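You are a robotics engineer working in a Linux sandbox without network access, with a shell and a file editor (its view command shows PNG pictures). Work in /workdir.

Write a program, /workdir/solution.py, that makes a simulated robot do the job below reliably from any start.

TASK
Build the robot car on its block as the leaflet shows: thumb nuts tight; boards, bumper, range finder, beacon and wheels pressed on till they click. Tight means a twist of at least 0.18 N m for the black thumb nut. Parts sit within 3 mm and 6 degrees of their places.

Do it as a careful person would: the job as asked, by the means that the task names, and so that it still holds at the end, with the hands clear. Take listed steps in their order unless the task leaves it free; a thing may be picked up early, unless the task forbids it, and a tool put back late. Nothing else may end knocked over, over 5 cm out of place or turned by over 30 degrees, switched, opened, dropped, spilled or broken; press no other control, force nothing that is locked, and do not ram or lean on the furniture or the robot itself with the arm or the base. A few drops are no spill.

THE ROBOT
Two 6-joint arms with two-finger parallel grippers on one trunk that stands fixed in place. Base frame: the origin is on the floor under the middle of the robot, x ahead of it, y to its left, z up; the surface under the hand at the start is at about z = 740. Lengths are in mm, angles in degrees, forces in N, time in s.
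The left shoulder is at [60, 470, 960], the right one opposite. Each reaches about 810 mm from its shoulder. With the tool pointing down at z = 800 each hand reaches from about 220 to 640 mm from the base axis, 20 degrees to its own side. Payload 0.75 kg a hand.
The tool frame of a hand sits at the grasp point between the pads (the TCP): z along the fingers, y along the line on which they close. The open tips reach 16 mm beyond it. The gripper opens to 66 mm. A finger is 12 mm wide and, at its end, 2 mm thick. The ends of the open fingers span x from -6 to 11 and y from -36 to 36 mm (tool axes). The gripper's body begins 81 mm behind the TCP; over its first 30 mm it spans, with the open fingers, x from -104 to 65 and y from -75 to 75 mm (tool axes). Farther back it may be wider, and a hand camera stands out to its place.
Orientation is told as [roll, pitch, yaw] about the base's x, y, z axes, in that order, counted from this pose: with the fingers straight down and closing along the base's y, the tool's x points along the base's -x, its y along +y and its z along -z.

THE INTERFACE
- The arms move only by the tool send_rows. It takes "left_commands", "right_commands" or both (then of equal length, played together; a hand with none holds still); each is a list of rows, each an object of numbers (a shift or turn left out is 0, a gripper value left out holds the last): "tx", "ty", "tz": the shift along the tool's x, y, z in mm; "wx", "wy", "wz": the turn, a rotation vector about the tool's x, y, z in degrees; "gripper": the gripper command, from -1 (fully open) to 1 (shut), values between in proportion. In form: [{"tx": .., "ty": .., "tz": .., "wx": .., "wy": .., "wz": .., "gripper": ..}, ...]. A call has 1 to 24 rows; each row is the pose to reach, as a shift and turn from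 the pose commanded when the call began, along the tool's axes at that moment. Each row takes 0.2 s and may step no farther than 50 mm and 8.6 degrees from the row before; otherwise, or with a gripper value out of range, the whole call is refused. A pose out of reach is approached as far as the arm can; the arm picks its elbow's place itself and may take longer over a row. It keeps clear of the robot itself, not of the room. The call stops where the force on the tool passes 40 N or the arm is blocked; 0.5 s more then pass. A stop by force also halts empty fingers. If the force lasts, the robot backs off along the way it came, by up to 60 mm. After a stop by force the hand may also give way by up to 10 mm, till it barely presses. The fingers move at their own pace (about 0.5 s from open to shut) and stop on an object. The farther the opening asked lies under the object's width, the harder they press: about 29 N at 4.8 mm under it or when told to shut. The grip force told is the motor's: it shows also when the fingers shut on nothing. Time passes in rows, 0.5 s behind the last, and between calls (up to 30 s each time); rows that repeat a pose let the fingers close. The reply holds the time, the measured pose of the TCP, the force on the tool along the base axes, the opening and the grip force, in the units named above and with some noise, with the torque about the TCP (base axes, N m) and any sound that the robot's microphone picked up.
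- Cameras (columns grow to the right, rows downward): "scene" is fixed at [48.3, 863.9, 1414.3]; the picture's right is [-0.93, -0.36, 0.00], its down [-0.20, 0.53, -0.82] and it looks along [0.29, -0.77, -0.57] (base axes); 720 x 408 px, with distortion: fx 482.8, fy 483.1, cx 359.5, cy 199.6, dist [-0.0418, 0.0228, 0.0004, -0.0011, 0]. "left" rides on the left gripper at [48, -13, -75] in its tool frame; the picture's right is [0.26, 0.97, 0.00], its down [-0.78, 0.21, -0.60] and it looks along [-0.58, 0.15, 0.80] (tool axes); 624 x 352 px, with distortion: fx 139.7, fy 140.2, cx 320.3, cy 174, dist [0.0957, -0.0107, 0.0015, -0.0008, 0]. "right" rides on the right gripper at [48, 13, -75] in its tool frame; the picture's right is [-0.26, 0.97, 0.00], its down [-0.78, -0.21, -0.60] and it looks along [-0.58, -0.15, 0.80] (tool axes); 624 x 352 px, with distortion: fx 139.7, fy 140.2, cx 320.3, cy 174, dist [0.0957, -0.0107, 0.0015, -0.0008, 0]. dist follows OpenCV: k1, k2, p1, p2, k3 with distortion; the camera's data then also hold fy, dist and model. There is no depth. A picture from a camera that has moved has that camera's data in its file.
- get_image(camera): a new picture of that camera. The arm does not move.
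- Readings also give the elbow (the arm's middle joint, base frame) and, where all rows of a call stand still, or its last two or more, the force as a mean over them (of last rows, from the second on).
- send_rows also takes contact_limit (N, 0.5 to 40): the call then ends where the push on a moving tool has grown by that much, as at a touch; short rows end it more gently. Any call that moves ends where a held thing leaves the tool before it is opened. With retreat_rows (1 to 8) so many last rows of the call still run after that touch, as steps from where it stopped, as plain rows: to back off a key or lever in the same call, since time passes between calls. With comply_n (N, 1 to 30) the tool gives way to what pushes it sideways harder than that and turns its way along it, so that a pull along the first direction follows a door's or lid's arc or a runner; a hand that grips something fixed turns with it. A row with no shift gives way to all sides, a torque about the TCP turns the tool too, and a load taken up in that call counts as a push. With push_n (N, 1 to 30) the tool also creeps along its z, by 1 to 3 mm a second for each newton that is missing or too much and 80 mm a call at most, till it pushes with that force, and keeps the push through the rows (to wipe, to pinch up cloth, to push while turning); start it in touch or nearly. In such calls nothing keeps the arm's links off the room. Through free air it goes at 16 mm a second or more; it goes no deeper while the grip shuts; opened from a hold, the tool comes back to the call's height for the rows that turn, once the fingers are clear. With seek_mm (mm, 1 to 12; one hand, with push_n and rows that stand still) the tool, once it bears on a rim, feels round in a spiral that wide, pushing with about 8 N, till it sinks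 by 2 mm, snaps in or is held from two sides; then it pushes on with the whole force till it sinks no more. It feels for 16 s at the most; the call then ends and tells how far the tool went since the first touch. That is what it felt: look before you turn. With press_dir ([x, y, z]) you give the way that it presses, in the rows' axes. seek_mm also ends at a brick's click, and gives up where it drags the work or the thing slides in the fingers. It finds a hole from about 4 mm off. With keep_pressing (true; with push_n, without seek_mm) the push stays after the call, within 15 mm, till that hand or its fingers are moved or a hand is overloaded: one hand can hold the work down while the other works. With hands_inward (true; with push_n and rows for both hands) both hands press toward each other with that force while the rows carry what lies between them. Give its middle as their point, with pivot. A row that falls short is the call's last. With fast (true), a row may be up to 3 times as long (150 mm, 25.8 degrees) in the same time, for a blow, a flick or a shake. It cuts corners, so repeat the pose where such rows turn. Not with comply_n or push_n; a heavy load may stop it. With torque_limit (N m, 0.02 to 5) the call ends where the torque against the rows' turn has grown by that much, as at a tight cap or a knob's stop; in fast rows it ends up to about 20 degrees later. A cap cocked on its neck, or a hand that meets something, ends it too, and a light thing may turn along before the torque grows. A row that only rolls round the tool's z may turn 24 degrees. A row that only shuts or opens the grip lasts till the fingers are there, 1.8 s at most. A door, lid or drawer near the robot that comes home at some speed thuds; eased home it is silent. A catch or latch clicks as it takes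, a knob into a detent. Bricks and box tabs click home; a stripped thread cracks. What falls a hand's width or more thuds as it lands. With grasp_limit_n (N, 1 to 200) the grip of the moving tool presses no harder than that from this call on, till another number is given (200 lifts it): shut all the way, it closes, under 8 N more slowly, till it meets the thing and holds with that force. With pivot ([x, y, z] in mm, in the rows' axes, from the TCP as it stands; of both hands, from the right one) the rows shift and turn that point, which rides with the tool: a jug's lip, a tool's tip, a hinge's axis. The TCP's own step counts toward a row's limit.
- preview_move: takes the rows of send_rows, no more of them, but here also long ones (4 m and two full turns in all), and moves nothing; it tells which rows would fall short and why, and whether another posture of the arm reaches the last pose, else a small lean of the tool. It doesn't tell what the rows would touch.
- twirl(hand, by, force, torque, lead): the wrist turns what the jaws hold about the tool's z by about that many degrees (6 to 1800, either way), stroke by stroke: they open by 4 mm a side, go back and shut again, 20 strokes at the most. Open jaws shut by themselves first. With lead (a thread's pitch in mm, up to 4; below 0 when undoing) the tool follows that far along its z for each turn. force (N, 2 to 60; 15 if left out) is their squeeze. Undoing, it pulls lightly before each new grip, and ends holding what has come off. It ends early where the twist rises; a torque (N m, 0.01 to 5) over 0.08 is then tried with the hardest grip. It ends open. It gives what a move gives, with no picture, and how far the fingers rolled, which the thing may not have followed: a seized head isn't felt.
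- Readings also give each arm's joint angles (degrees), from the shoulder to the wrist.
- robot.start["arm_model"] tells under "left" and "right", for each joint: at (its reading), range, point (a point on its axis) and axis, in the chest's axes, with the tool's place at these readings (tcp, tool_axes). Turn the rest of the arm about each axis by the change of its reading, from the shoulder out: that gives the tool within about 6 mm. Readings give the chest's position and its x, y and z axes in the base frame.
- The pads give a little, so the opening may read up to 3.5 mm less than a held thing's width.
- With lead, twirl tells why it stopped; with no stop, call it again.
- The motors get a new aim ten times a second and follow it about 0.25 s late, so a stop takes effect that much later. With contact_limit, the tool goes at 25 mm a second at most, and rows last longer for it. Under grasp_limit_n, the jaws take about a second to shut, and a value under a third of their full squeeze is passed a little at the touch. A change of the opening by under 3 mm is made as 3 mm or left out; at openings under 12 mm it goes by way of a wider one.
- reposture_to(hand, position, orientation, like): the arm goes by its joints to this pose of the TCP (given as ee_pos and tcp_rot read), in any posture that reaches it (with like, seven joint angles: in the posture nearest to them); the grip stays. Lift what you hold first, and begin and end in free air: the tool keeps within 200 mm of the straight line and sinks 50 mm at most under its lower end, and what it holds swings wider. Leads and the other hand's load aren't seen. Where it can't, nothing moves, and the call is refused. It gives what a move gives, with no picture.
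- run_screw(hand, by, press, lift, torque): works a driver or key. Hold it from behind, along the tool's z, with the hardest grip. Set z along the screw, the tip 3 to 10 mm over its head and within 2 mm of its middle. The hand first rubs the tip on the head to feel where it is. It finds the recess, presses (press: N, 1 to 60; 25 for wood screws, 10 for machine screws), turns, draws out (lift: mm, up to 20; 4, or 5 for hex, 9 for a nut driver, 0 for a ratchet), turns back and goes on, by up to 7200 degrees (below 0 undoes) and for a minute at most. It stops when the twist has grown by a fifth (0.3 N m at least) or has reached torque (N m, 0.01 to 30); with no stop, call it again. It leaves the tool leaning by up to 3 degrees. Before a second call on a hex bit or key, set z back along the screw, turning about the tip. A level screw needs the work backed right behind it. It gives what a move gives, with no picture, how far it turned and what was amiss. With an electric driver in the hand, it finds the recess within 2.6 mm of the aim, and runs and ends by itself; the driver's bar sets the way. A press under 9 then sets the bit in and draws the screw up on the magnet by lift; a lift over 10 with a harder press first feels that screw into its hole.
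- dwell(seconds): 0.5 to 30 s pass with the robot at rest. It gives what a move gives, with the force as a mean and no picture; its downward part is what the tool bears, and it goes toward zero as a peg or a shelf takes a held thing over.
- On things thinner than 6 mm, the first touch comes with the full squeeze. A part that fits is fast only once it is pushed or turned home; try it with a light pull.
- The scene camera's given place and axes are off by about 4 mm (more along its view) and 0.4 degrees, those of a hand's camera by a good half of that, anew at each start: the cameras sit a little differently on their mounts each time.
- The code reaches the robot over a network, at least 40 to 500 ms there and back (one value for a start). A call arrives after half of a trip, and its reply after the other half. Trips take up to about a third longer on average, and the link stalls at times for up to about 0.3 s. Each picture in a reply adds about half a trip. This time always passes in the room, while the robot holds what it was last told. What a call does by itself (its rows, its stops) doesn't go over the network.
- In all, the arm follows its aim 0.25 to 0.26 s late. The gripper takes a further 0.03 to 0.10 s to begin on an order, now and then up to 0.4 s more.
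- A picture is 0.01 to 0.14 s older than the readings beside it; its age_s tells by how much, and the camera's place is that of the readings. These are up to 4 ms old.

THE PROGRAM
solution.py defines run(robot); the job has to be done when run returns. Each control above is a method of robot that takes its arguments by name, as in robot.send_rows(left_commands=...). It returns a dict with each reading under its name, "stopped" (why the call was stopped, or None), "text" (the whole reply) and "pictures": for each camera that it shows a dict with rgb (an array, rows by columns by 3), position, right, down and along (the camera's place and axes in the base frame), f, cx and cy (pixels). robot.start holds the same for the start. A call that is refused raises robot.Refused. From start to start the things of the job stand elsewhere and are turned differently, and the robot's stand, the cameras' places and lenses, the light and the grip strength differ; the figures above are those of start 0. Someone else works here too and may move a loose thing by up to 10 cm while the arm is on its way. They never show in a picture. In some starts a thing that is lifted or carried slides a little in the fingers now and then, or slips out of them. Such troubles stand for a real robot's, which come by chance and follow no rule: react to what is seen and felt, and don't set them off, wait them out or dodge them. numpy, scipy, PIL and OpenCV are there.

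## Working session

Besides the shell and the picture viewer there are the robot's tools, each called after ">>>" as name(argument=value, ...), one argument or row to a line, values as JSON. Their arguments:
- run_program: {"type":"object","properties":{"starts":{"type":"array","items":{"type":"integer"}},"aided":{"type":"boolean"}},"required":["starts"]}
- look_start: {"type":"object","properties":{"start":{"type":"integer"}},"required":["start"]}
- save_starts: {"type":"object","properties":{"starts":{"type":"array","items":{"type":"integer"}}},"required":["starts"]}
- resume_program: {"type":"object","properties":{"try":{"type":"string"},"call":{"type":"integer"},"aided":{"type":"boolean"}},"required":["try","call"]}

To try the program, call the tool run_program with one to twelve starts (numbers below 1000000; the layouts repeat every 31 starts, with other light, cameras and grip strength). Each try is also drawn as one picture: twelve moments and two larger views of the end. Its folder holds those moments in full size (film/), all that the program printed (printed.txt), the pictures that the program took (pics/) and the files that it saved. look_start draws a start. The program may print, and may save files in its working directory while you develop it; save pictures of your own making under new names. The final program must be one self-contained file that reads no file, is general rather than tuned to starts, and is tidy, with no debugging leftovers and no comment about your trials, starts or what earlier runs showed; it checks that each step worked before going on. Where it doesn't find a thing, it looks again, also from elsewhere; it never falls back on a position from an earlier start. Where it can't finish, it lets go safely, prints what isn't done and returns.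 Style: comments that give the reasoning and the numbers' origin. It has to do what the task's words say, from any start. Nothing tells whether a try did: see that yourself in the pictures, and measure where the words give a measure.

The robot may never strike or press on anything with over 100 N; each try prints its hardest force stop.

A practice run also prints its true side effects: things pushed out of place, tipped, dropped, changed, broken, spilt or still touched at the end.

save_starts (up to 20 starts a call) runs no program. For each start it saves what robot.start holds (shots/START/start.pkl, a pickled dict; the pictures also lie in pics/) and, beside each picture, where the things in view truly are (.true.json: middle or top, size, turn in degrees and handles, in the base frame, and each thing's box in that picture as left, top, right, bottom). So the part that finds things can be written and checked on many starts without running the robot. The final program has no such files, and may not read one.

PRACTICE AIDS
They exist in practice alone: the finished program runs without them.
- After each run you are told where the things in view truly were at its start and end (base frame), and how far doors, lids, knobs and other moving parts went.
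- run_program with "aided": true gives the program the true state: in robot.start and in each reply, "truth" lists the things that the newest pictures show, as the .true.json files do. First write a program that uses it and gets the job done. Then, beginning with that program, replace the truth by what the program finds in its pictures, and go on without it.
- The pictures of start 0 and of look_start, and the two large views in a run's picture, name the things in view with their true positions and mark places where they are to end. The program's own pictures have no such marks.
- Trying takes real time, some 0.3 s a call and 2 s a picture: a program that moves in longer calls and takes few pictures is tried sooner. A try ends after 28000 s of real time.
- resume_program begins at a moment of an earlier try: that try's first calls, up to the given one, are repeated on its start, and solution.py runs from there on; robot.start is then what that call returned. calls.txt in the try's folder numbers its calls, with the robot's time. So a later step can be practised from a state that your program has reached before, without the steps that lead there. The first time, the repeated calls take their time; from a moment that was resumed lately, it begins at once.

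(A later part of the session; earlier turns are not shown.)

```bash
cd /workdir && cat src/i_move.py
```

```text
# ----------------------------------------------------------------------------------------------
# Handling: taking a part up, carrying it and letting it go.
# ----------------------------------------------------------------------------------------------

ROOM = 20.0             # mm kept from everything on a long move; the joints trail by up to half of it
ARC_STEPS = 25          # poses at which that is checked
# So much elbow with the shoulder takes a low hand straight up; the other takes it up and away from the robot.
RAISES = np.array([[0, -1, 0.5, 0, 0, 0], [0, -0.6, -0.7, 0, 0, 0]])
MOVED = 125.0           # mm round its place in which a part is looked for first: it may be moved by 100
# Six-steps in the tool's axes: how a part sits off in the jaws as a rule (it can pivot about y), and how
# it may have slid along the pads or been wrenched round.
IN_GRIP = np.array([0.7, 0.4, 0.5, 0.5, 2, 0.7])
SLIDES = grid(evenly(9, 1.5), [0], evenly(9, 1.5) + 3, [0], evenly(15, 3), [0])
WRENCHES = grid([0], [0], evenly(1.5, 1.5), evenly(9, 1.5), evenly(3, 3), evenly(9, 1.5))
# Six-steps in the room's axes: the play that guides and studs leave a part, and how it may have come to
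# lie on a rim.
IN_SEAT, ON_LIP = (0.7, 0.7, 0.3, 0.2, 0.2, 2), (6, 6, 3, 3, 3, 5)
SHIFTS = grid(evenly(6, 1.5), evenly(6, 1.5), evenly(7.5, 1.5) + 1.5, [0], [0], [0])
TILTS = grid([0], [0], evenly(3, 1.5), evenly(12, 4), evenly(12, 4), evenly(15, 3))
SHOWS, SURE = 0.55, 0.85      # worth and agreement together: 0.6 to 1.5 for the part itself, up to 0.7 for another


def spokes(wheel, e):
    """Above 0 if a picture speaks for spokes on a wheel's +y side. On their side a ring round the hub is light
    and dark five times: that makes up over half of its changes, and under a fifth on the other side."""
    side = np.sign(apply(inverse(wheel.T), e.view.camera.T[:3, 3])[1])
    ring = apply(wheel.T, np.insert(circle((0, 0), 15, 40), 1, 11 * side, axis=1))
    index, shows = e.pixels(apply(inverse(e.view.camera.T), ring))
    power = np.abs(np.fft.rfft(e.view.image.sum(2).take(index))) ** 2
    return side * shows.all() * (power[5] / (power[2:12].sum() + 1) - 0.35)


def attitudes(part, sieve, lead):
    """How a part may lie that has about this outline: poses to fit from, their spreads, and a little
    extra for the likelier ones, which are on a face."""
    alike = sorted((sieve.near(apply(lead @ G, part.middle), [(lead @ G)[:3, :3]]) for G in part.overturns()),
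                   key=lambda variant: -variant[0])
    lying = [sieve.near(apply(lead, part.middle), [turn(Z * yaw) @ R for yaw in range(0, 360, 15)]) for R in part.rests]
    found = [(T, (4, 4, 4, 8, 8, 8), 0.0) for _, T in alike[:4] + lying[:2]]
    for _, part.T in alike[:8] + lying:
        (R, tilt), centre = part.nearest_rest(), part.centre()
        T, on_table = shifted(part.resting(R), centre * (1, 1, 0)), part.raised() < 8
        if tilt < 35:
            found.append((T, ON_TABLE, 0.05) if on_table else
                         (shifted(T, centre - apply(T, part.middle)), (4, 4, 4, 3, 3, 8), 0.02))
    return found


def arcs(arm, goal, up):
    """Paths on which the joints turn evenly, raised at one end or both, with their heights; the lowest first."""
    t, paths = np.linspace(0, 1, ARC_STEPS), []
    start = arm.joints(arm.true_pose(arm.q))       # the same place, if need be with the elbow less straight
    direct = np.linspace(start, arm.joints(goal), ARC_STEPS)
    heights, raised = (np.array([forward(arm.side, q)[2, 3] for q in direct + up * by]) for by in (0, 10))
    for first, last in itertools.product((0, 3, 6, 9, 12, 16, 21, 27, 35), repeat=2):
        waits = np.minimum((first / 25, last / 25), 0.25)
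        share = np.interp(t, (waits[0], 1 - waits[1]), (0, 1))
        lift = np.interp(t, (0, 0.3, 0.7, 1), (0, first, last, 0))
        rise = np.interp(share, t, heights) + lift / 10 * np.interp(share, t, raised - heights)
        path = start + np.outer(share, direct[-1] - start) + np.outer(lift, up)
        paths.append((0.8 * rise.max() + 0.2 * rise.mean(), np.clip(path, *LIMITS)))
    return sorted(paths, key=lambda p: p[0])


def clearly_better(agreement, than):
    return agreement > 1.3 * than + 0.05


class Handler(Bench):
    """Moves the hands and the parts among what is known, and finds again what is lost."""

    def obstacles(self, but=None):
        return [node for node in self.known() + self.unseen if node is not but]

    def use(self, arm):
        """Make room for this arm."""
        for other in self.arms:
            if other is not arm and norm(other.tool.T[:3, 3] - station(other.side, *PARKED)[:3, 3]) > 60:
                self.travel(other, station(other.side, *PARKED))

    def travel(self, arm, goal, width=None):
        """Go to a pose by a low arc that keeps clear."""
        points, obstacles = hand_points(max(arm.width, width or 0))[0][::2], self.obstacles(arm.held)
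        if arm.held:
            points = np.vstack([points, apply(arm.held.T, np.vstack([arm.held.corners, arm.held.skin[0]]))])

        def room(q):
            among_things = clearance(obstacles, apply(arm.true_pose(q), points), 0.0, ROOM)
            return min(among_things, arm.over_platform(q, points) + 8)

        def lack(q):
            """The share of the room that is missing; near the ends little more is wanted than they have."""
            wanted = min([ROOM] + [has - 2 + 0.15 * norm(arm.true_pose(q)[:3, 3] - place) for place, has in ends])
            return (wanted - room(q)) / (max(wanted, 0) + 4)

        ends = [(T[:3, 3], room(arm.joints(T))) for T in (arm.tool.T, goal)]
        best, order = (np.inf, None), list(range(ARC_STEPS))
        for up in RAISES:
            for height, path in arcs(arm, goal, up):
                cost = height / 1200            # a tenth of the room is worth 120 mm of height
                for k in order:
                    if (cost := max(cost, height / 1200 + lack(path[k]))) >= best[0]:
                        order.sort(key=lambda other: abs(other - k))      # the next arc may well fail there too
                        break
                best = min(best, (cost, path), key=lambda b: b[0])
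            if (missing := max(map(lack, best[1]))) < 0.15:
                break
        note("travel", arm.side, missing, room(max(best[1], key=lack)), up[2], arm.tool.T[:3, 3].round(), goal[:3, 3].round()) if missing > 0.15 or up[2] < 0 else None
        if missing > 0.85:                      # that is all of ROOM
            raise Failed(f"the {arm.side} arm has no clear way")
        self.check(arm, arm.follow(best[1], width=width))

    def check(self, arm, stopped):
        if arm.held and arm.width < 5:
            raise Failed(f"the {arm.held.name} fell out of the jaws")
        if stopped:
            raise Failed(f"the {arm.side} arm was stopped ({stopped})")

    def go(self, arm, goal, pace=0.4, free=True):
        self.check(arm, arm.follow(arm.line(goal), pace, free=free))

    # Looking.

    def scene(self, arm, part):
        return self.with_last(part) + arm.fingers

    def sight_both(self, arm, part, view, reaches=(6, 3)):
        """Fit the tool and this part to a picture. Returns how well the part agrees, and the car."""
        wanted = [node for node in self.car() + [self.studs] if node is not part] + [part]
        before, was = arm.tool.T, part.T  # dev
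        agreement = arm.sight(view, self.scene(arm, part), [part], wanted, reaches)
        debug(self, arm, view, self.scene(arm, part), part, agreement, before, was)
        return agreement[part][0], self.pooled(agreement)

    def inspect(self, arm, part, reaches=(6, 3), view=None):
        return self.sight_both(arm, part, view or arm.view(), reaches)[0]

    def jostle(self, part, views, nodes):
        """Fit a part that may lie askew on something, near where it is taken to be."""
        for view, steps in itertools.product(views[:1], (SHIFTS, TILTS)):
            snap(view, nodes, [part], part, steps @ adjoint(inverse(part.world()) @ pose(part.centre())).T, 20)
        part.expect((2, 2, 2, 4, 4, 4), pose(part.centre()))
        return fit(views, nodes, [part], [part], (6, 4, 3))[part][0]

    def around(self, place, radius, pitch=4):
        cells = lattice((-radius, radius), (-radius, radius), pitch)
        return cells[np.linalg.norm(cells, axis=1) <= radius] + (*place[:2], 0)

    def still_there(self, arm, part, view):
        """Whether no other place near by suits the part clearly better than the one remembered."""
        evidence = [Evidence(view, self.with_last(part)[:-1], arm.fingers)]
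        remembered, places = part.T, self.around(part.centre(), MOVED) + Z * part.raised()
        stayed = self.fit_on_table(part, remembered, evidence, (12, 6, 3))
        there = part.T
        _, T = self.guess(part, evidence, places, remembered[:3, :3])
        moved, part.T = (0, there) if T is None else self.judge(part, T, evidence)
        shift, angle = part.off(there)
        note("there?", part.name, stayed, "else", moved, shift, angle)
        part.T = there
        return stayed > AGREES / 2 and (moved < max(AGREES, 1.25 * stayed) or (shift < 4 and angle < 10))

    def glances(self, stops):
        """Where a hand is stopped on its way, its picture is still worth having."""
        evidence = []
        for arm, T in stops:
            with contextlib.suppress(Failed):
                self.use(arm)
                self.travel(arm, T, FULLY_OPEN)
            evidence.append(self.glance(arm))
        return evidence

    def round_about(self, place, away, spins):
        """Views of a place from several sides, by the nearer arm as far as it can."""
        return [(arm, T) for arm in sorted(self.arms, key=lambda a: norm(SHOULDERS[a.side] - place))
                for T in self.viewpoints(arm, place, away, spins, beside=60)][:len(spins)]

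    def close_looks(self, part, place):
        return self.glances(self.round_about(place, 20 + part.radius, (-135, -45, 45, 135)))

    def leads(self, part, evidence, spots):
        """Poses over these spots of the table, on it or on something, where something unknown shows."""
        spots = spots[(spots[:, 0] > TABLE_AREA[0][0])]
        cells = np.vstack([spots + Z * (TABLE_TOP + z) for z in range(6, 140, 6)])
        cells = cells[oddness(evidence, cells) > 0.6]
        room = np.min([distance(node.solids, apply(inverse(node.world()), cells))
                       for node in self.known() if node is not self.leaflet], 0)
        cells = cells[(room > 2) & (room < part.radius)]
        return Sieve(evidence, part).leads(cells) if len(cells) else []

    def follow_chassis(self, evidence):
        """The chassis lies loose between lips of its block that are 3 mm high. A part that jams, or jaws
        that slip round a tight nut, may draw it out."""
        was, fits = self.chassis.T, []
        views = sorted((e.view for e in evidence), key=lambda view: norm(view.camera.T[:3, 3] - was[:3, 3]))[:3]
        for self.chassis.T, spread, reaches in ((self.block.T, IN_SEAT, (5, 3)), (self.block.T, ON_LIP, (12, 8, 5, 3)),
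                                                (was, ON_LIP, (20, 14, 10, 6, 3))):
            self.chassis.expect(spread)
            fits.append((self.pooled(fit(views, self.known(), [self.chassis], self.car(), reaches)), self.chassis.T))
        agreement, T = max(fits, key=lambda f: f[0])
        out = np.abs(apply(T, self.studs.corners) - apply(self.block.T, self.studs.corners)).max() > 2
        self.chassis.T = was if agreement < AGREES else T if out else self.block.T
        note("chassis?", np.array([f[0] for f in fits]), step_of(inverse(self.block.T) @ T), "OUT" * (self.chassis.T is not self.block.T))

    def audit(self, evidence):
        """Count as lost the loose parts that don't show where they were: what falls may knock another
        part away, and come to lie in its place."""
        for part in [part for part in self.parts if part.found and not part.fitted]:
            remembered, points = part.T, apply(part.T, part.skin[0])
            views = [e.view for e in evidence if e.pixels(apply(inverse(e.view.camera.T), points))[1].mean() > 0.15]
            views.sort(key=lambda view: norm(view.camera.T[:3, 3] - part.centre()))
            odd = oddness(evidence, points)
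            if odd.sum() > 0.3 * np.count_nonzero(odd):
                part.expect(ON_TABLE, pose(part.centre()))
                agreement, count = fit(views[:3], self.with_last(part), [part], [part], (5, 3))[part]
                part.T, part.found = remembered, agreement > AGREES or count < 30
                note("STRAYED", part.name, agreement, count) if not part.found else None
        for e in evidence:
            e.explain(self.known())

    def look_for(self, part):
        """Look round the place where a part was last, then over the whole table, and closely at
        what may be the part."""
        part.attach(None)
        part.found, part.votes, tried = False, 0.0, []
        place = part.centre() * (1, 1, 0) + Z * (TABLE_TOP + 20)
        for stops, spots in ((self.round_about(place, 170, (-120, 0, 120)), self.around(place, 1.5 * MOVED, 6)),
                             ([(arm, station(arm.side, *s)) for arm in self.arms for s in SURVEY],
                              lattice(*TABLE_AREA, 6) + Y * self.chassis.T[1, 3])):
            evidence = self.glances(stops)
            self.follow_chassis(evidence)
            self.audit(evidence)
            most, best = len(tried) + 3, (0, None, None)
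            for T in self.leads(part, evidence, spots):
                lead = apply(T, part.middle)
                if best[0] < SURE and len(tried) < most and all(norm(lead - other) > 30 for other in tried):
                    tried.append(lead)
                    best = max(best, self.examine(part, lead), key=lambda b: b[0])
            if best[0] > 0:
                part.T, part.found = part.levelled(best[1]), True
                self.tell_ends(part, best[2], self.with_last(part))
                note("lies", part.name, part.found, best[0], part.centre().round(), part.T[2, :3].round(2), part.raised())
                return
        raise Failed(f"the {part.name} can't be found")

    def round_up(self, parts):
        """Look for those of these parts that are missing: they would be obstacles that aren't known."""
        for part in parts:
            if not part.found:
                with contextlib.suppress(Failed):
                    self.look_for(part)

    def examine(self, part, place):
        """Look at a place from four sides. Returns how well the part suits what is there (0 if it doesn't,
        or another lost part does clearly better), its pose and the views."""
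        close = self.close_looks(part, place)
        score, T = self.suits(part, close, place)
        rivals = (self.suits(other, close, place)[0] for other in self.parts if not other.found and other is not part)
        if score and any(rival > score + 0.15 for rival in rivals):
            note("RIVAL", part.name, score)
            score = 0
        return score, T, [e.view for e in close]

    def suits(self, part, close, place):
        """The best score and pose of a part at a place. Turned over, it may look much the same; then
        it is rather taken to have its old side up."""
        views, sieve, last, best = [e.view for e in close], Sieve(close, part), part.T, (0, None)
        for lead in self.leads(part, close, self.around(place, 25))[:1]:
            for part.T, spread, likely in attitudes(part, sieve, lead):
                part.expect(spread, pose(part.centre()))
                agreement = fit(views, self.with_last(part), [part], [part], (8, 5, 3))[part][0]
                worth = sieve.worth(part.T[None, :3, :3], part.centre()[None])[0]
                gap = clearance(self.known(), apply(part.T, np.vstack([part.corners, part.skin[0]])))
                likely += part.T[2, :3] @ (0.04 * last[2, :3] + 0.01 * Z) - 0.04 * np.clip(abs(gap) - 1.5, 0, 6)
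                note("examine", part.name, worth, agreement, likely, part.centre().round(), part.T[2, :3].round(1)) if worth + agreement + likely > best[0] - 0.1 else None
                if agreement > AGREES / 2 and worth + agreement > SHOWS and abs(gap) < 8:
                    best = max(best, (worth + agreement + likely, part.T), key=lambda b: b[0])
        part.T = last
        return best

    def tell_ends(self, part, views, nodes):
        """Weigh the details that tell a part from itself half turned. Returns whether it was taken rightly."""
        if part.alike is not None and part.votes < np.inf:
            part.votes += sum(rather(view, nodes, part, part.T @ part.alike) for view in views)
            note("FLIP" if part.votes < 0 else "votes", part.votes / 1e4)
        if part.votes < 0:
            part.T, part.votes = part.T @ part.alike, -part.votes
            return False
        return True

    def face_out(self, wheel):
        """Look squarely at the sides of a wheel, and tell its pose so that its spokes will face outward."""
        def size(stop):
            """How large its +y side shows: 1 if squarely from 100 mm."""
            eye = apply(inverse(wheel.T) @ stop[1], stop[0].camera.T[:3, 3])
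            return 100 * eye[1] / (eye @ eye)

        stops = sorted(((arm, T) for arm in self.arms for beside in (0, 100) for T in
                        self.viewpoints(arm, wheel.centre(), 25, range(0, 360, 30), beside=beside)), key=size)
        evidence = self.glances([stop for stop in stops[:1] + stops[-1:] if abs(size(stop)) > 0.2])
        wheel.expect(ON_TABLE, pose(wheel.centre()))
        fit([e.view for e in evidence], self.with_last(wheel), [wheel], [wheel], (5, 3))
        note("spokes", np.array([spokes(wheel, e) * wheel.out[1] for e in evidence]))
        if sum(spokes(wheel, e) for e in evidence) * wheel.out[1] < -0.1:      # as a rule it stands the right way round
            wheel.T = wheel.T @ overturn(0)
        wheel.votes = np.inf

    def watch(self, arm, share=1.0):
        """See how the held part sits in the jaws. One picture hardly tells how far it has gone along the
        camera's view, so a slide is rather taken to go the way of its weight."""
        part, pinch = arm.held, arm.tool.T @ pose(PINCH)
        if part.grip.rough:
            return
        view, nodes, was = arm.view(), self.scene(arm, part), part.T
        play = IN_GRIP + (0, 0, 0, part.grip.slant / 3, 0, 0)
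        part.expect(play, pinch)
        (still, points), moved = fit([view], nodes, [part], [part], (5, 3))[part], []
        for steps, looser in ((SLIDES, (1.5, 1, 2, 1, 3, 1)), (WRENCHES, (1, 1, 1, 4, 1, 3))):
            part.T, shifts = was, steps[:, :3] @ pinch[:3, :3].T
            odds = 1 - 0.025 * np.linalg.norm(shifts[:, :2], axis=1) - 0.005 * np.abs(shifts[:, 2])
            snap(view, nodes, [part], part, steps @ adjoint(inverse(part.world()) @ pinch).T, 28, odds)
            part.expect(play * looser, pinch)
            moved.append((fit([view], nodes, [part], [part], (8, 5, 3))[part][0], part.T))
        agreement, part.T = max(moved, key=lambda m: m[0])
        if (agreement - still) * np.sqrt(points) <= 1.8:       # the looser fit gains up to 1.3 by chance
            part.T = was
        note("SLID", part.name, still, np.array([m[0] for m in moved]), step_of(inverse(pose(PINCH)) @ part.T @ inverse(was) @ pose(PINCH)), arm.width) if part.T is not was else None
        part.expect(play * share, pinch)
        if self.inspect(arm, part, (5, 3), view) < AGREES / 2:
            raise Failed(f"the {part.name} doesn't show where it should be in the jaws")

    # Gripping and letting go.

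    def approach(self, leg):
        """Bring the hand over the part and look. Returns whether it lies the way round that was planned for."""
        arm, part = leg.arm, leg.part
        part.T = leg.start
        self.use(arm)
        self.travel(arm, backed(part.T @ leg.grip.T, STANDOFF), leg.grip.opening)
        view = arm.view()
        if not self.still_there(arm, part, view):
            raise Failed(f"the {part.name} isn't where it was")
        part.expect(ON_TABLE, pose(part.centre()))
        self.inspect(arm, part, view=view)
        return self.tell_ends(part, [view], self.scene(arm, part))

    def pick(self, arm, part, grip):
        self.go(arm, backed(part.T @ grip.T, 16))
        part.expect((1.5, 1.5, 0.3, 0.2, 0.2, 2), pose(part.centre()))
        if self.inspect(arm, part) < AGREES / 2:
            raise Failed(f"the {part.name} isn't where it was")
        arm.settle(backed(part.T @ grip.T, 16), (1, 1, 3), PINCH, 3)
        arm.settle(part.T @ grip.T, (1.2, 1.2, 1.0), PINCH, 4)
        note("gripping", part.name, arm.miss(part.T @ grip.T, PINCH))
        if part is self.deck:                 # the tips go down on it, to get all the height of the guides
            self.go(arm, shifted(part.T @ grip.T, -Z * 3), 0.2, free=False)
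        arm.grip(0)
        note("width", arm.width, grip.width)
        if not (7 if grip.rough else grip.width - 5.7) < arm.width < grip.width + 2.3:      # the pads give by 1.7
            raise Failed(f"the jaws didn't get the {part.name}")
        lift = LIFT if part.raised() < 30 else max(LIFT, part.entry + HOVER)      # off the car, clear of its stud
        # The jaws have centred it and turned it square to themselves.
        six = step_of(inverse(arm.tool.T) @ part.T @ grip.T) * (1, 0, 1, 0, 1, 0)
        part.T, part.parent, part.grip, arm.held = step(six) @ inverse(grip.shut), arm.tool, grip, part
        self.draw_out(arm, Z * lift)
        self.watch(arm)

    def draw_out(self, arm, by, pace=0.4):
        """A hand that stays a centimetre short has the part caught on something, and mustn't carry it off."""
        goal = arm.true_pose(np.clip(arm.joints(shifted(arm.tool.T, by)), *LIMITS))
        self.go(arm, goal, pace)
        note("short by", arm.miss(goal)) if norm(arm.miss(goal)) > 3 else None
        if arm.miss(goal) @ by > 10 * norm(by):
            raise Failed(f"the {arm.held.name} is caught")

    def holding(self, arm, T):
        """The tool's pose at which the held part has the pose T."""
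        return T @ inverse(arm.held.T)

    def has_room(self, arm, T):
        """Whether the hand can put the part there as it really holds it."""
        tool = self.holding(arm, T)
        room = clearance(self.obstacles(arm.held), apply(tool, hand_points(arm.width)[0]))
        note("room", room, arm.joints(tool)) if room < 0.5 or arm.slack(tool) < 0.7 else None
        return arm.slack(tool) > 0.1 and room > -1.5

    def let_go(self, arm, opening, parent=None):
        """The arm eases off first, or it would spring away and take the part along."""
        if not (arm.held and arm.held.clicked):      # after a click it has done so
            arm.relax()
        if arm.held:
            arm.held.attach(parent)
        arm.held = None
        arm.grip(opening)
        arm.follow(arm.line(backed(arm.tool.T, STANDOFF)), 0.4)

    def set_down(self, arm, T):
        part = arm.held
        self.travel(arm, self.holding(arm, shifted(T, Z * LIFT)))
        self.watch(arm)
        self.go(arm, self.holding(arm, shifted(T, -Z * 1.5)), 0.25, free=False)
        self.let_go(arm, max(arm.width + 14, part.grip.opening))
        part.T, part.found = T, not part.grip.rough
        if part.found:
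            part.expect(ON_TABLE, pose(part.centre()))
            self.inspect(arm, part, (8, 5, 3))
```

```bash
cd /workdir && cat src/e_arm.py; sed -n 1,110p src/g_bench.py
```

```text
# ----------------------------------------------------------------------------------------------
# An arm. Its joints are: waist, shoulder, elbow, forearm roll, wrist pitch, tool roll.
# ----------------------------------------------------------------------------------------------

SHOULDERS = {"left": np.array([60.0, 470.0, 960.0]), "right": np.array([60.0, -470.0, 960.0])}
UPPER_ARM, FOREARM, HAND, BEND = 305.85, 300.0, 199.7, 11.23      # from robot.start["arm_model"]
DOWN = np.diag([-1.0, 1.0, -1.0])                                 # the tool at roll, pitch, yaw 0
# Just inside the joints' ranges. The elbow also keeps off the stretched arm and the wrist pitch off
# zero, where the robot would be free to flip the posture.
LOWEST, HIGHEST = np.array([-170, -95, 24, -168, 20, -168]), np.array([170, 69.5, 170, 168, 120, 168])
LIMITS = LOWEST - 4, HIGHEST + (4, 0.7, 4, 4, 4, 4)      # for corrections and retreats, which aren't planned
JOINT_PACE = np.array([7, 4.5, 8, 12, 12, 16])      # degrees a row; faster moves trip the force stop
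ROW_SHIFT, ROW_TURN, MOST_ROWS = 45.0, 7.7, 24      # 90 % of what a row may step
# By how many degrees each joint usually trails its aim, measured in free air: by its sag, and by
# its friction against the way it went. At the shoulder both grow with the arm's reach.
LAG = np.array([[0, 0.11], [-1.3, 0.91], [-0.36, 0.36], [0, 0.26], [-0.05, 0.17], [0, 0.2]])
LAG_SPREAD = np.array([[0.02, 0.02], [0.12, 0.08], [0.08, 0.08], [0.15, 0.07], [0.12, 0.05], [0.08, 0.06]])
SCATTER = np.array([0.45, 0.45, 0.45, 0.12, 0.12, 0.12])      # of where the tool comes to rest
STIFFNESS = np.array([70, 265, 227, 66, 66, 14])              # N m per radian, from the torques read in a push
FULLY_OPEN = 66.0
PLATFORM = (182, 878)       # x and z of its front edge, with the room that preview_move asks for


def links(side, q):
    """A point on each joint's axis, the axes, and the tool's pose."""
    waist = turn(Z * q[0])
    upper, fore = waist @ turn(Y * (q[1] + BEND)), waist @ turn(Y * (q[1] + q[2]))
    rolled = fore @ turn(Z * q[3])
    R = rolled @ turn(Y * q[4]) @ turn(Z * q[5])
    shoulder = SHOULDERS[side]
    elbow = shoulder + UPPER_ARM * upper[:, 2]
    wrist = elbow + FOREARM * fore[:, 2]
    return (np.array([shoulder, shoulder, elbow, wrist, wrist, wrist]),
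            np.array([Z, waist[:, 1], waist[:, 1], fore[:, 2], rolled[:, 1], R[:, 2]]),
            pose(wrist + HAND * R[:, 2], R))


def forward(side, q):
    return links(side, q)[2]


def backward(side, T, straightest=BEND):
    """The joint angles of a tool pose, or of an array of them, with the elbow up. If the elbow would
    have to be straighter than this, the tool falls short."""
    x, y, z = np.moveaxis(T[..., :3, 3] - HAND * T[..., :3, 2] - SHOULDERS[side], -1, 0)
    cosine = (x * x + y * y + z * z - UPPER_ARM ** 2 - FOREARM ** 2) / (2 * UPPER_ARM * FOREARM)
    elbow = np.arccos(np.clip(cosine, -1, np.cos(np.radians(straightest - BEND))))
    upper = np.arctan2(np.hypot(x, y), z) - np.arctan2(FOREARM * np.sin(elbow), UPPER_ARM + FOREARM * np.cos(elbow))
    waist = np.arctan2(y, x)
    cw, sw, cp, sp = np.cos(waist), np.sin(waist), np.cos(upper + elbow), np.sin(upper + elbow)
    forearm = (cw * cp, sw * cp, -sp), (-sw, cw, 0 * cw), (cw * sp, sw * sp, cp)
    under, beside, along = (np.stack(axis, -1) for axis in forearm)
    tool = np.einsum("...i,...ij->j...", along, T[..., :3, :3])
    roll = np.arctan2((beside * T[..., :3, 2]).sum(-1), (under * T[..., :3, 2]).sum(-1))
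    q = np.stack([waist, upper, elbow, roll, np.arccos(np.clip(tool[2], -1, 1)), np.arctan2(tool[1], -tool[0])], -1)
    return np.degrees(q) + (0, -BEND, BEND, 0, 0, 0)


def twists(side, q):
    """The six-step of the tool per degree of each joint, as columns."""
    points, axes, T = links(side, q)
    return np.r_[(np.radians(np.cross(axes, T[:3, 3] - points)) @ T[:3, :3]).T, (axes @ T[:3, :3]).T]


def leaning(side, position, lean=0.0, spin=0.0):
    """A tool pose whose fingers point down and, by lean, away from the shoulder."""
    away = heading(np.array(position) - SHOULDERS[side])
    return pose(position, turn(Z * away) @ turn(Y * -lean) @ DOWN @ turn(Z * spin))


def camera_pose(picture):
    u, _, v = np.linalg.svd(np.array([picture["right"], picture["down"], picture["along"]], float).T)
    return pose(picture["position"], u @ v)


class Failed(Exception):
    """A step didn't work, for the reason given."""


class Arm:
    """Moves the true tool, not the one that the motors tell of.

    A Kalman filter learns the difference from every picture. Its state is: an offset of each
    joint, a shift of the base, a fixed step at the tool (the camera's mount) and a step that only
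    holds near the present posture. A second filter learns each joint's sag and friction, so that
    a move can be aimed beyond its goal by just what the joint will stay behind.
    """

    LOCAL = np.array([0.4, 0.4, 0.4, 0.1, 0.1, 0.1])      # what joint offsets leave unexplained
    UNKNOWN = np.r_[[4, 2, 2, 2, 2, 2], [30, 30, 6], [1, 1, 1, 0.3, 0.3, 0.3], LOCAL]

    def __init__(self, robot, side, hear):
        self.robot, self.side, self.hear = robot, side, hear
        self.forget()
        self.lag, self.lag_covariance = LAG.ravel().copy(), np.diag(LAG_SPREAD.ravel() ** 2)
        self.tool = Node("tool", np.eye(4))
        self.fingers = [Node("finger", np.eye(4), finger_model(s), self.tool) for s in SIDES]
        self.q, self.balance, self.blur = None, np.ones(3), 1.1
        self.read(robot.start)
        self.aim, self.held = self.q.copy(), None
        self.told_mount = inverse(forward(side, self.q)) @ camera_pose(robot.start["pictures"][side])
        self.camera = Node("camera", self.told_mount, parent=self.tool)

    # What the readings mean.

    def forget(self):
        self.error, self.covariance = np.zeros(21), np.diag(self.UNKNOWN ** 2)

    def true_pose(self, q):
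        e = self.error
        return shifted(forward(self.side, q + e[:6]), e[6:9]) @ step(e[9:15] + e[15:])

    def joints(self, T):
        """The readings at which the true tool has the pose T."""
        e = self.error
        return backward(self.side, pose(-e[6:9]) @ T @ inverse(step(e[9:15] + e[15:])), LIMITS[0][2] + e[2]) - e[:6]

    def slack(self, T):
        """By how many degrees the joints keep off their limits at this pose."""
        q = self.joints(T)
        return np.minimum(q - LIMITS[0], LIMITS[1] - q).min()

    def over_platform(self, q, points):
        """How far these points of the tool keep from the arms' platform, as the robot reckons it."""
        return (apply(forward(self.side, q), points)[:, ::2] - PLATFORM).max(1).min()

    def call(self, control, **arguments):
        try:
            reply = getattr(self.robot, control)(**arguments)
        except self.robot.Refused as refusal:
            raise Failed(f"{control} was refused ({refusal})") from refusal
        for line in reply["text"].splitlines():
            if line.startswith("heard"):
                self.hear(self, line)
        return reply

    def read(self, reply):
        angles = Rotation.from_euler("xyz", reply[self.side + "_tcp_rot"], degrees=True)
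        self.reply, self.width = reply, reply[self.side + "_grip_width"]
        self.stand(backward(self.side, pose(reply[self.side + "_ee_pos"], angles.as_matrix() @ DOWN)), self.width)

    def stand(self, q, width):
        """Put the nodes where they are at these readings. The local error fades over 40 degrees."""
        if self.q is not None:
            kept = np.r_[np.ones(15), np.full(6, np.exp(-norm(q - self.q) / 40))]
            self.error *= kept
            self.covariance = self.covariance * np.outer(kept, kept) + np.diag((1 - kept ** 2) * self.UNKNOWN ** 2)
        self.q, self.tool.T = q, self.true_pose(q)
        for s, finger in zip(SIDES, self.fingers):
            finger.T = flat(0, s * width / 2, 0)

    def look(self):
        picture = self.call("get_image", camera=self.side)["pictures"][self.side]
        self.stand(backward(self.side, camera_pose(picture) @ inverse(self.told_mount)), self.width)
        return picture

    def view(self, picture=None):
        return View(picture or self.look(), self.camera, self.balance, self.blur)

    def sight(self, view, nodes, free, wanted, reaches=(6, 3), guess=None):
        """Fit a picture with the tool free too, and learn from where the tool turns out to be."""
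        before = self.true_pose(self.q)
        J = np.c_[twists(self.side, self.q + self.error[:6]), np.r_[before[:3, :3].T, np.zeros((3, 3))],
                  np.eye(6), np.eye(6)]
        S = J @ self.covariance @ J.T
        self.tool.expected, self.tool.covariance = before, S
        self.tool.T = before if guess is None else guess
        agreement = fit([view], nodes, [self.tool] + free, wanted, reaches)
        gain = self.covariance @ J.T @ np.linalg.inv(S)
        self.covariance = self.covariance - gain @ (S - self.tool.covariance) @ gain.T
        for _ in range(3):
            self.error = self.error + gain @ step_of(inverse(self.true_pose(self.q)) @ self.tool.T)
        return agreement

    # Moving.

    def balanced(self):
        """The aim at which the arm just carries itself where it is."""
        return self.q + self.trailing(self.q, np.zeros(6)) @ self.lag

    def relax(self, kept=0.0):
        """Stop pushing but for what is kept, without moving: the joints' friction holds the arm on either side
        of this aim. Near its full reach it would jerk if the aim jumped there."""
        goal = self.balanced() + kept
        self.send([*np.linspace(self.aim, goal, 2 + int(4 * self.rows(self.aim, goal)))[1:], goal])

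    def anchor(self, tries=3):
        """Make the commanded pose known again: rows count from it, and no reading tells it.
        Right beside the robot's own body that is refused; then the hand moves off it first."""
        self.aim = self.balanced()
        T = forward(self.side, self.aim)
        angles = Rotation.from_matrix(T[:3, :3] @ DOWN).as_euler("xyz", degrees=True)
        try:
            self.read(self.call("reposture_to", hand=self.side, position=T[:3, 3].tolist(), orientation=angles.tolist(),
                                like=list(map(float, self.reply[self.side + "_joint angles"]))))
        except Failed:
            if tries == 1:
                raise
            away = dict(zip(("tx", "ty", "tz"), ((8, 0, 12) @ T[:3, :3]).tolist()))
            self.read(self.call("send_rows", **{self.side + "_commands": [away, away]}))
            self.anchor(tries - 1)

    def rows(self, a, b):
        """How many rows the tool needs between two sets of joint angles."""
        six = step_of(inverse(forward(self.side, a)) @ forward(self.side, b))
        return max(norm(six[:3]) / ROW_SHIFT, norm(six[3:]) / ROW_TURN)

    def halves(self, a, b):
        """The aims that lead from a to b, with each step halved till it is 96 % of a row at most."""
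        return [b] if self.rows(a, b) < 1.07 else self.halves(a, (a + b) / 2) + self.halves((a + b) / 2, b)

    def send(self, aims, width=None, **options):
        """Send joint aims as rows. Returns why the robot stopped, or None."""
        aims = [q for a, b in zip([self.aim, *aims], aims) for q in self.halves(a, b)]
        for first in range(0, len(aims), MOST_ROWS):
            part, origin = aims[first:first + MOST_ROWS], inverse(forward(self.side, self.aim))
            rows = [dict(zip(("tx", "ty", "tz", "wx", "wy", "wz"), step_of(origin @ forward(self.side, q)).tolist()))
                    for q in part]
            if width is not None:
                for row in rows:
                    row["gripper"] = float(np.clip(1 - 2 * width / FULLY_OPEN, -1, 1))
            self.read(self.call("send_rows", **{self.side + "_commands": rows}, **options))
            self.aim = np.array(part[-1])
            if stopped := self.reply["stopped"] or ("out of reach" if "out of reach" in self.reply["text"] else None):
                self.anchor()
                return stopped
        return None

    def follow(self, path, pace=1.0, width=None, free=True, **options):
        """Run through a list of joint readings, easing in and out. In free air, learn from the end."""
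        path = np.vstack([path[0], np.clip(path[1:], *LIMITS)])
        rows = [max(self.rows(a, b), *np.abs(b - a) / JOINT_PACE, 1e-6) for a, b in zip(path, path[1:])]
        times = np.r_[0, np.cumsum(rows)] / (0.9 * pace)
        count = int(np.ceil(times[-1] + min(2.5, 1.5 * times[-1])))
        speed = np.minimum(3, np.minimum(np.arange(1, count + 1), np.arange(count, 0, -1)))
        at = np.cumsum(speed) / speed.sum() * times[-1]
        aims, last, way = [] if width is None else [self.aim], self.q, np.zeros(6)      # the jaws move first
        ahead = self.aim - self.q
        for q in np.array([np.interp(at, times, joint) for joint in path.T]).T:
            moves = np.abs(q - last) > 0.04
            way = np.where(moves, np.sign(q - last), way)
            ahead = np.where(moves, self.trailing(q, way) @ self.lag, ahead)
            last = np.where(moves, q, last)
            aims.append(np.minimum(last + ahead, HIGHEST + (6, 0.3, 6, 6, 5, 6)))
        travel = norm((path[-1] - path[0])[:5])
        self.lag_covariance += np.diag((LAG_SPREAD * (1, 0.4)).ravel() ** 2) * (0.01 + travel / 100)
        stopped = self.send(aims + aims[-1:], width, **options)
        if free and not stopped:
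            self.learn_lag(way)
        return stopped

    def learn_lag(self, way):
        """Each joint that has moved now trails its aim by its sag and half its dead band."""
        moved = np.nonzero(way)[0]
        H = self.trailing(self.q, way)[moved]
        to_joints = np.linalg.inv(twists(self.side, self.q))[moved] * SCATTER
        S = H @ self.lag_covariance @ H.T + to_joints @ to_joints.T + np.eye(len(moved)) * 0.06 ** 2
        gain = self.lag_covariance @ H.T @ np.linalg.inv(S)
        surprise = (self.aim - self.q)[moved] - H @ self.lag
        if surprise @ np.linalg.solve(S, surprise) < 25:          # else something was touched
            self.lag += gain @ surprise
            self.lag_covariance -= gain @ H @ self.lag_covariance

    def trailing(self, q, way):
        """The matrix that turns the lag's twelve numbers into degrees at each joint."""
        points, _, T = links(self.side, q)
        masses = np.array([points[2], points[3], T[:3, 3] - 130 * T[:3, 2]]) - points[0]
        lever = (masses @ turn(Z * q[0])[:, 0]) @ (0.6, 0.55, 1.0) / 1000      # 1 near the full reach
        rows = np.c_[np.ones(6), way]
        rows[1] *= lever, 0.17 + 0.83 * lever
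        return block_diag(*rows)

    def motions(self, q, point):
        """The shift of a point of the room that rides with the tool, and the turn, per degree of each joint."""
        points, axes, _ = links(self.side, q + self.error[:6])
        return np.r_[np.radians(np.cross(axes, point - self.error[6:9] - points)).T, axes.T]

    def bearing(self, q, point, force):
        """How far beyond q the joints have to aim for the tool to push with a force at a point."""
        return np.degrees(np.degrees(self.motions(q, point)[:3].T @ force / 1000) / STIFFNESS)

    def arc(self, goal, start=None):
        """The path on which all joints turn evenly."""
        return np.linspace(self.q if start is None else self.joints(start), self.joints(goal), 16)

    def line(self, goal, start=None):
        """The path on which the tool goes straight."""
        start = self.true_pose(self.q) if start is None else start
        six = step_of(inverse(start) @ goal)
        return np.array([self.joints(start @ step(six * share)) for share in np.linspace(0, 1, 12)])

    def miss(self, goal, point=(0, 0, 0)):
        """How far a point of the tool is from where it would be at the goal, in the room's axes."""
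        return apply(goal, point) - apply(self.tool.T, point)

    def settle(self, goal, tolerance=(0.3, 0.3, 0.6), point=(0, 0, 0), tries=6, free=True):
        for _ in range(tries):
            if norm(self.miss(goal, point) / tolerance) < 1 and norm(turn_of(inverse(goal) @ self.tool.T)) < 0.7:
                return True
            if self.follow(self.line(goal), 0.4, free=free):
                return False
        return norm(self.miss(goal, point) / tolerance) < 1

    def grip(self, width, **options):
        return self.send([self.aim], width, **options)


# ----------------------------------------------------------------------------------------------
# The bench: calibrating both arms on the chassis and finding the parts.
# ----------------------------------------------------------------------------------------------

# Poses of the right hand as (place, lean, spin); the left hand mirrors them. From the overview the
# middle of the table shows clear of the fingers; the survey's views together cover its own half.
PARKED = ((280, -470, 1000), 0, 0)
AT_EASE = ((300, -230, 1030), 0, 0)
OVERVIEW = ((400, -110, 975), 28, -55)
SURVEY = (((520, -200, 930), 0, -120), ((440, -440, 930), 0, -100), ((300, -220, 930), 0, 0),
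          ((280, -120, 930), 0, 60), ((560, -80, 930), 35, 120), ((600, -360, 930), 35, 120),
          ((440, -400, 930), 20, 120))
TABLE_AREA = (200, 800), (-580, 580)       # y from the chassis, which stands in the table's middle
AGREES = 0.2            # edges of the right model agree by 0.3 to 0.8, those of a wrong one by about 0.1
ON_TABLE = (6, 6, 0.3, 0.2, 0.2, 8)        # how a thing found on the table may be off: in x, y and yaw


def station(side, place, lean, spin):
    mirror = 1 if side == "right" else -1
    return leaning(side, np.multiply(place, (1, mirror, 1)), lean, spin * mirror)


class Bench:
    """What is known of the room. Its frame is the base's as the first arm reads it over the chassis."""

    def __init__(self, robot):
        self.arms = [Arm(robot, side, self.hear) for side in ("right", "left")]
        self.table = Node("table", np.eye(4), [box((190, 920), (-620, 620), (700, TABLE_TOP), TABLE)])
        self.chassis = Node("chassis", np.eye(4), chassis_model())
        self.block = Node("block", np.eye(4), block_model())
        self.studs = Node("studs", np.eye(4), stud_model(), self.chassis)
        self.leaflet = Node("leaflet", np.eye(4), leaflet_model())
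        self.fixed = [self.table]
        self.unseen = [Node("shanks", np.eye(4), [rod((s * 75, 0), 3.1, (0, 44), LIGHT) for s in SIDES], self.chassis)]
        self.parts = kit()
        self.deck, self.stand = self.part("deck"), Node("stand", np.eye(4), stand_model())
        self.breadboard = self.part("breadboard")

    def part(self, name):
        return next(p for p in self.parts if p.name == name)

    def hear(self, arm, sounds):
        """A snap is a catch that takes, and a pop one that lets go again: that of the part nearest to the hand."""
        for sound in re.findall("snap|pop", sounds):
            parts = [part for part in self.parts if part.push and part.clicked == (sound == "pop")]
            if part := min(parts, key=lambda p: norm(p.centre() - arm.tool.T[:3, 3]) * (p is not arm.held), default=None):
                part.clicked = sound == "snap"
                note("POP", part.name) if sound == "pop" else None

    def known(self):
        return self.fixed + [p for p in self.parts if p.found]

    def with_last(self, node):
        """What is known, with this last: where it touches something, the edge then counts as its own."""
        return [other for other in self.known() if other is not node] + [node]

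    def car(self):
        return [self.block, self.chassis] + [p for p in self.parts if p.fitted]

    def viewpoints(self, arm, target, away, spins, least_lean=0, beside=0):
        """For each spin the most upright pose, if any, from which the target shows just clear of the
        fingertips; it is farther away where there is no room. From beside it, the views differ more."""
        points = hand_points(FULLY_OPEN)[0]
        for spin in spins:
            for lean, farther in sorted(itertools.product(range(least_lean, 60, 5), (0, 30, 60)), key=sum):
                R = leaning(arm.side, target, lean, spin)[:3, :3]
                T = pose(target - R @ (35, -np.sign(arm.camera.T[1, 3]) * beside, away + farther), R)
                if (arm.slack(T) > 5.5 and arm.over_platform(arm.joints(T), points) > 10
                        and clearance(self.known(), apply(T, points)) > 12):
                    yield T
                    break

    def adapt(self, arm, picture):
        """Learn a camera's colour cast from the table, and its mount and blur from the fingers."""
        e = Evidence(arm.view(picture), [self.table], arm.fingers)
        index, shows = e.pixels(apply(inverse(e.view.camera.T), lattice((300, 640), (-400, 400), 10) + Z * TABLE_TOP))
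        arm.balance = arm.balance * TABLE / np.median(e.view.image.reshape(-1, 3)[index[shows]], 0)
        view = arm.view(picture)
        arm.camera.expect((4, 4, 6, 0.05, 0.05, 0.05))
        mounts = grid(evenly(6, 2), evenly(6, 2), evenly(12, 2), [0], [0], [0])      # thrice the error that is told
        snap(view, arm.fingers, arm.fingers, arm.camera, mounts, 24)
        fit([view], arm.fingers, [arm.camera], arm.fingers, (12, 8, 5, 3))

        def likeness(blur):
            view.blur = blur
            best = np.sort(Edges(view, arm.fingers, arm.fingers, 2).correlation.max(1))
            return best[-len(best) // 3:].mean()

        arm.blur = max((0.7, 0.9, 1.2, 1.5, 1.9), key=likeness)

    def sight_car(self, arm, view, reaches=(6, 3), guess=None):
        return self.pooled(arm.sight(view, self.known() + arm.fingers, [], self.car(), reaches, guess))

    def pooled(self, agreement):
        """How well the car agrees as a whole, leaving out its block."""
        shares, counts = np.transpose([agreement[node] for node in self.car()[1:]])
        return shares @ counts / (counts.sum() + 10)

    def calibrate(self, arm):
        """Find the chassis, then look at it in different postures to part the joints' offsets."""
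        place, lean, spin = OVERVIEW
        for shift in ((0, 0, 0), (-40, 30, 20), (40, -30, 0)):
            arm.follow(arm.arc(station(arm.side, np.add(place, shift), lean, spin)), width=FULLY_OPEN)
            picture = arm.look()
            self.adapt(arm, picture)
            view = arm.view(picture)
            _, T = search([Evidence(view, [self.table], arm.fingers)], surface(self.chassis.solids, 300),
                          [flat(0, 0, CHASSIS_TOP)], range(-12, 13, 6), lattice((420, 640), (-170, 170), 6))
```

```bash
cd /workdir && ls runs | tail -8; cat dev/s.sh; grep -n -i "battery" runs/070_start48/printed.txt | head -20; cat dev/lib.py | head -80
```

```text
069_start66
069_start67
070_start48
070_start49
070_start63
070_start64
070_start65
070_start67
#!/bin/bash
# summary of the runs with this prefix (default: newest)
p=${1:-$(ls /workdir/runs | tail -1 | cut -c1-3)}
for d in /workdir/runs/${p}*; do echo "== $(basename $d) $(grep checkpoint $d/notes.txt | tail -1)"; grep -E "TROUBLE|FAILED|DONE|SLID|^room|^travel|FLIP|STRAYED|RIVAL|^lies" $d/notes.txt | cut -c1-140
awk '/^peck/{n++} /^placed/{printf "%s:%d ", substr($2,1,5), n; n=0} END{print ""}' $d/notes.txt; done
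5:Trouble: the jaws didn't get the battery.
"offline: all of src in this namespace plus viewing helpers"
import glob,re,pickle,json,time,sys,os
P=lambda v:v
for f in sorted(glob.glob('/workdir/src/*.py')): exec(compile(open(f).read(),f,'exec'))
exec(open('/workdir/dev/harness.py').read())
from PIL import Image
def load(f): return Loader(open(f,'rb')).load()
def label(im,t):
    im=np.ascontiguousarray(im);cv2.putText(im,str(t),(3,14),0,0.45,(255,255,0),1);return im
def sheet(ims,cols,fn='/workdir/tmp/a.png'):
    h=max(i.shape[0] for i in ims);w=max(i.shape[1] for i in ims);rows=-(-len(ims)//cols);o=np.zeros((rows*h,cols*w,3),np.uint8)
    for k,i in enumerate(ims): o[k//cols*h:k//cols*h+i.shape[0],k%cols*w:k%cols*w+i.shape[1]]=i
    Image.fromarray(o).save(fn)
def pictures(run,side=None):
    o=[]
    for f in sorted(glob.glob(f'{run}/pics/*.png')):
        n,s=os.path.basename(f)[:-4].split('_')[:2]
        if s=='scene' or (side and s!=side) or not os.path.exists(f[:-3]+'json'): continue
        p=json.load(open(f[:-3]+'json'));p['rgb']=np.array(Image.open(f).convert('RGB'));p['side']=s;p['n']=int(n);o.append(p)
    return o
def start_of(k):
    class R: start=pickle.load(open(f'/workdir/shots/{k}/start.pkl','rb'))
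    return R
def see(a,p,w=66): a.stand(backward(a.side,camera_pose(p)@inverse(a.told_mount)),w)
def ovs(run,ns=None,cols=4,size=300):
    run=glob.glob(f'/workdir/runs/{run}*')[0];fs=sorted(glob.glob(run+'/ov*.jpg'));fs=[f for f in fs if ns is None or int(f[-8:-4]) in ns];ims=[]
    for f in fs:
        im=np.array(Image.open(f));k=size/max(im.shape[:2]);ims.append(label(cv2.resize(im,None,fx=k,fy=k,interpolation=cv2.INTER_AREA),f[-8:-4]))
    sheet(ims,cols)
def offline(run,n):
    class R: start=Refused=None
    os.chdir('/workdir/tmp');b=resumed(R(),run,n);os.chdir('/workdir');return b
def why(b,p,end=True,top=3):
    obs=b.obstacles(p);ghost=Node('ghost',np.eye(4),p.solids)
    for a in b.arms:
        rows=[]
        for T in p.twins(b.seat(p) if end else p.world())[::3 if p.period==0 else 1]:
            tools=T@np.array([g.T for g in p.grips]);c=strain(a,tools,p.entry+HOVER if end else LIFT);ghost.T=T
            for k in np.nonzero(np.isfinite(c))[0]:
                g=p.grips[k];pts,m=hand_points(min(g.opening,g.width+RELEASE) if end else g.opening)
                sw=np.vstack([apply(backed(tools[k],by),pts) for by in (0,20,STANDOFF)])
                r=[(clearance([o],sw,np.tile(m,3),4.),o.name) for o in obs]+[(clearance([ghost],sw,0,4.),'own')]
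                rows.append((min(r),np.degrees(np.arccos(-tools[k][2,2].clip(-1,1))),tools[k][2,0]>0,apply(g.T,PINCH),c[k]))
        rows.sort(key=lambda r:-r[0][0]);print(' ',p.name,'end' if end else 'start',a.side,len(rows),' '.join(f'[{r[0][0]:.1f} {r[0][1]} lean{r[1]:.0f} up{int(r[2])} {r[3].round()} c{r[4]:.1f}]' for r in rows[:top]))
def shot(run,n):
    "Builder and View as they were at debug picture n"
    S=pickle.load(open(glob.glob(f'/workdir/runs/{run}*/st{n}.pkl')[0],'rb'))
    class R: start=pickle.load(open('/workdir/shots/0/start.pkl','rb'))
    b=Builder(R());restore(b,S);a=[x for x in b.arms if x.side==S['side']][0]
    v=a.view(R.start['pictures'][a.side]);v.image=S['image'].astype(np.float32);return b,a,v,b.part(S['part'])
def zoom(v,nodes,c,h,size=330,edges=True):
    T=v.camera.world();z=c-T[:3,3];z/=norm(z);x=np.cross(T[:3,1],z);x/=norm(x);y=np.cross(z,x)
    a=(np.arange(size)-size/2+.5)/size*2*h;A,B=np.meshgrid(a,a);uv=v.pixels(c+A[...,None]*x+B[...,None]*y).astype(np.float32)
    im=(255*(cv2.remap(v.image,uv,None,cv2.INTER_CUBIC).clip(0,255)/255)**.7).astype(np.uint8)
    l,t=np.maximum(uv.reshape(-1,2).min(0).astype(int)-2,0);r,b=np.minimum(uv.reshape(-1,2).max(0).astype(int)+3,(WIDTH,HEIGHT));col=draw(v,nodes,(l,t,r,b),4)[0]
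    col=cv2.remap(col,(uv-np.float32([l,t])+.5)*4-.5,None,cv2.INTER_LINEAR).clip(0,255).astype(np.uint8)
    if edges: g=cv2.Canny(col,10,24)>0;im[g&(np.indices(g.shape).sum(0)%4<2)]=(255,0,255)
    return im
def dry(b):
    "make sends only record"
    b.sent=[]
    for a in b.arms:
        def snd(aims,width=None,a=a,**k):
            b.sent.append((a.side,a.aim.copy(),np.array(aims)));a.aim=np.array(aims[-1]);a.stand(a.aim.copy(),a.width if width is None else width)
        a.send=snd
    return b
def shots(pat,name,held=None,fitted=False):
    o=[]
    for f in sorted(glob.glob(f'/workdir/runs/{pat}*/st*.pkl')):
        S=pickle.load(open(f,'rb'))
        if name in S['part'] and held in (None,any(a[2] for a in S['arms'])): o.append((f.split('/')[-2],int(f.split('st')[-1][:-4])))
    return o
def drawn(v,nodes,c,h,size=330):
    w=copy.copy(v);w.image=soften(draw(v,nodes)[0],2,.6);return zoom(w,[],c,h,size,False)
def evid(b,S):
    restore(b,S);a=[x for x in b.arms if x.side==S['side']][0]
    v=a.view(START.start['pictures'][a.side]);v.image=S['image'].astype(np.float32);return Evidence(v,b.known(),a.fingers)
START=start_of(0)
def drops(pat='05'):
    return sorted(glob.glob(f'/workdir/runs/{pat}*/drop*.pkl'),key=lambda f:(f.split('/')[-2],int(f.split('drop')[-1][:-4])))
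```

```bash
cd /workdir && cat runs/070_start48/printed.txt | head -20; n=$(grep -n "^leg battery" runs/070_start48/notes.txt | head -1 | cut -d: -f1); sed -n "$n,+24p" runs/070_start48/notes.txt | cut -c1-170; sed -n '80,200p' dev/lib.py | cut -c1-200
```

```text
Trouble: the right motor isn't where it was.
The front nut took a twist of 0.30 N m.
The rear nut took a twist of 0.30 N m.
Trouble: the breadboard fell out of the jaws.
Trouble: the jaws didn't get the battery.
Trouble: the right wheel isn't where it was.
Trouble: the right wheel can't be found.
Trouble: the jaws didn't get the right wheel.
The car is built.
leg battery left 8.54 True lean [42, 42] [ 0.  0. 32.] slant 0 
there? battery 0.50 else 0.51 0.02 0.61
  #832 see 0.51/99 contr 0.35 tool [0.6 0.2 0.2 0.0 0.1 -0.1] part [0.8 -0.5 -0.0 -0.0 0.0 0.7]
  #834 see 0.62/138 block 0.54 tool [0.0 -0.3 -0.1 0.0 -0.0 0.0] part [0.0 0.1 -0.1 -0.0 0.0 0.8]
gripping battery [ 9.66 16.16 -4.63]
width 0.00 26.00
TROUBLE the jaws didn't get the battery
chassis? [0.48 0.48 0.48] [-0.08 -0.15 -0.27  0.13  0.3  -0.07] 
examine battery 0.29 0.50 0.05 [452. 218. 764.] [-0. -0.  1.]
examine battery 0.29 0.50 0.05 [452. 218. 764.] [-0. -0.  1.]
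examine battery 0.29 0.49 0.10 [452. 218. 764.] [-0. -0.  1.]
examine battery 0.29 0.50 0.10 [452. 218. 764.] [-0. -0.  1.]
votes 1520.32
lies battery True 0.89 [452. 218. 764.] [-0. -0.  1.] -0.19
leg battery left 10.60 True lean [48, 48] [ 0.  0. 32.] slant 0 
there? battery 0.67 else 0.67 0.01 0.39
  #864 see 0.56/107 block 0.48 tool [0.2 0.1 -0.1 -0.0 0.1 -0.0] part [-0.2 0.1 0.0 -0.0 -0.0 0.3]
votes 1780.68
  #866 see 0.48/138 block 0.51 tool [0.1 -0.0 -0.0 0.0 0.0 -0.0] part [0.2 0.1 0.0 -0.0 -0.0 -0.2]
gripping battery [ 0.01  0.54 -0.47]
width 24.90 26.00
  #874 see 0.38/152 block 0.50 tool [-0.2 0.0 0.3 -0.0 0.0 -0.0] part [0.1 0.2 -0.2 -0.0 -0.2 0.0]
  #877 see 0.38/144 contr 0.37 tool [-0.7 -0.3 -1.2 0.0 -0.1 0.0] part [-0.1 0.0 0.0 -0.0 0.1 -0.0]
  #879 see 0.39/149 contr 0.33 tool [-0.2 -0.0 -0.2 -0.0 0.0 0.0] part [0.0 0.0 -0.1 -0.0 0.0 -0.0]
peck [0 0 0] [-0.36  1.57  6.53]
    return sorted(glob.glob(f'/workdir/runs/{pat}*/drop*.pkl'),key=lambda f:(f.split('/')[-2],int(f.split('drop')[-1][:-4])))
def dropped(f):
    D=pickle.load(open(f,'rb'));b=Builder(START);far=[evid(b,S) for S in D['far']];close=[evid(b,S) for S in D['close']]
    return b,b.part(D['part']),far,close,D
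def glanced(run,first,count):
    "Builder and the evidence of so many glances from call first on"
    ns=sorted(n for n in (int(f.split('gl')[-1][:-4]) for f in glob.glob(f'/workdir/runs/{run}*/gl*.pkl')) if n>=first)[:count]
    b=Builder(START);return b,[evid(b,pickle.load(open(glob.glob(f'/workdir/runs/{run}*/gl{n}.pkl')[0],'rb'))) for n in ns],ns
def taken(run):
    "call number -> picture"
    run=glob.glob(f'/workdir/runs/{run}*')[0];gi=[int(l.split()[0]) for l in open(run+'/calls.txt') if l.split()[-1]=='get_image']
    ps=[p for p in sorted(pictures(run),key=lambda p:p['n']) if p['n']>0];return dict(zip(gi[-len(ps):],ps))
def replay(b,ps):
    o=[]
    for p in ps:
        a=[x for x in b.arms if x.side==p['side']][0];see(a,p);v=a.view(p);b.sight_car(a,v,(5,3));o.append(Evidence(v,b.known(),a.fingers))
    return o
def searches(run):
    "(last debug picture, the one after the search) for each trouble that led to a search"
    o=[];last=None;wait=False
    for l in open(glob.glob(f'/workdir/runs/{run}*')[0]+'/notes.txt'):
        if m:=re.match(r'  #(\d+)',l): last=int(m[1])
        if l.startswith('TROUBLE'): wait=True
        if l.startswith('lies') and wait and last: o.append((last,l.split('True')[0].split('False')[0][5:].strip()));wait=False
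    return sorted(set(o))
```

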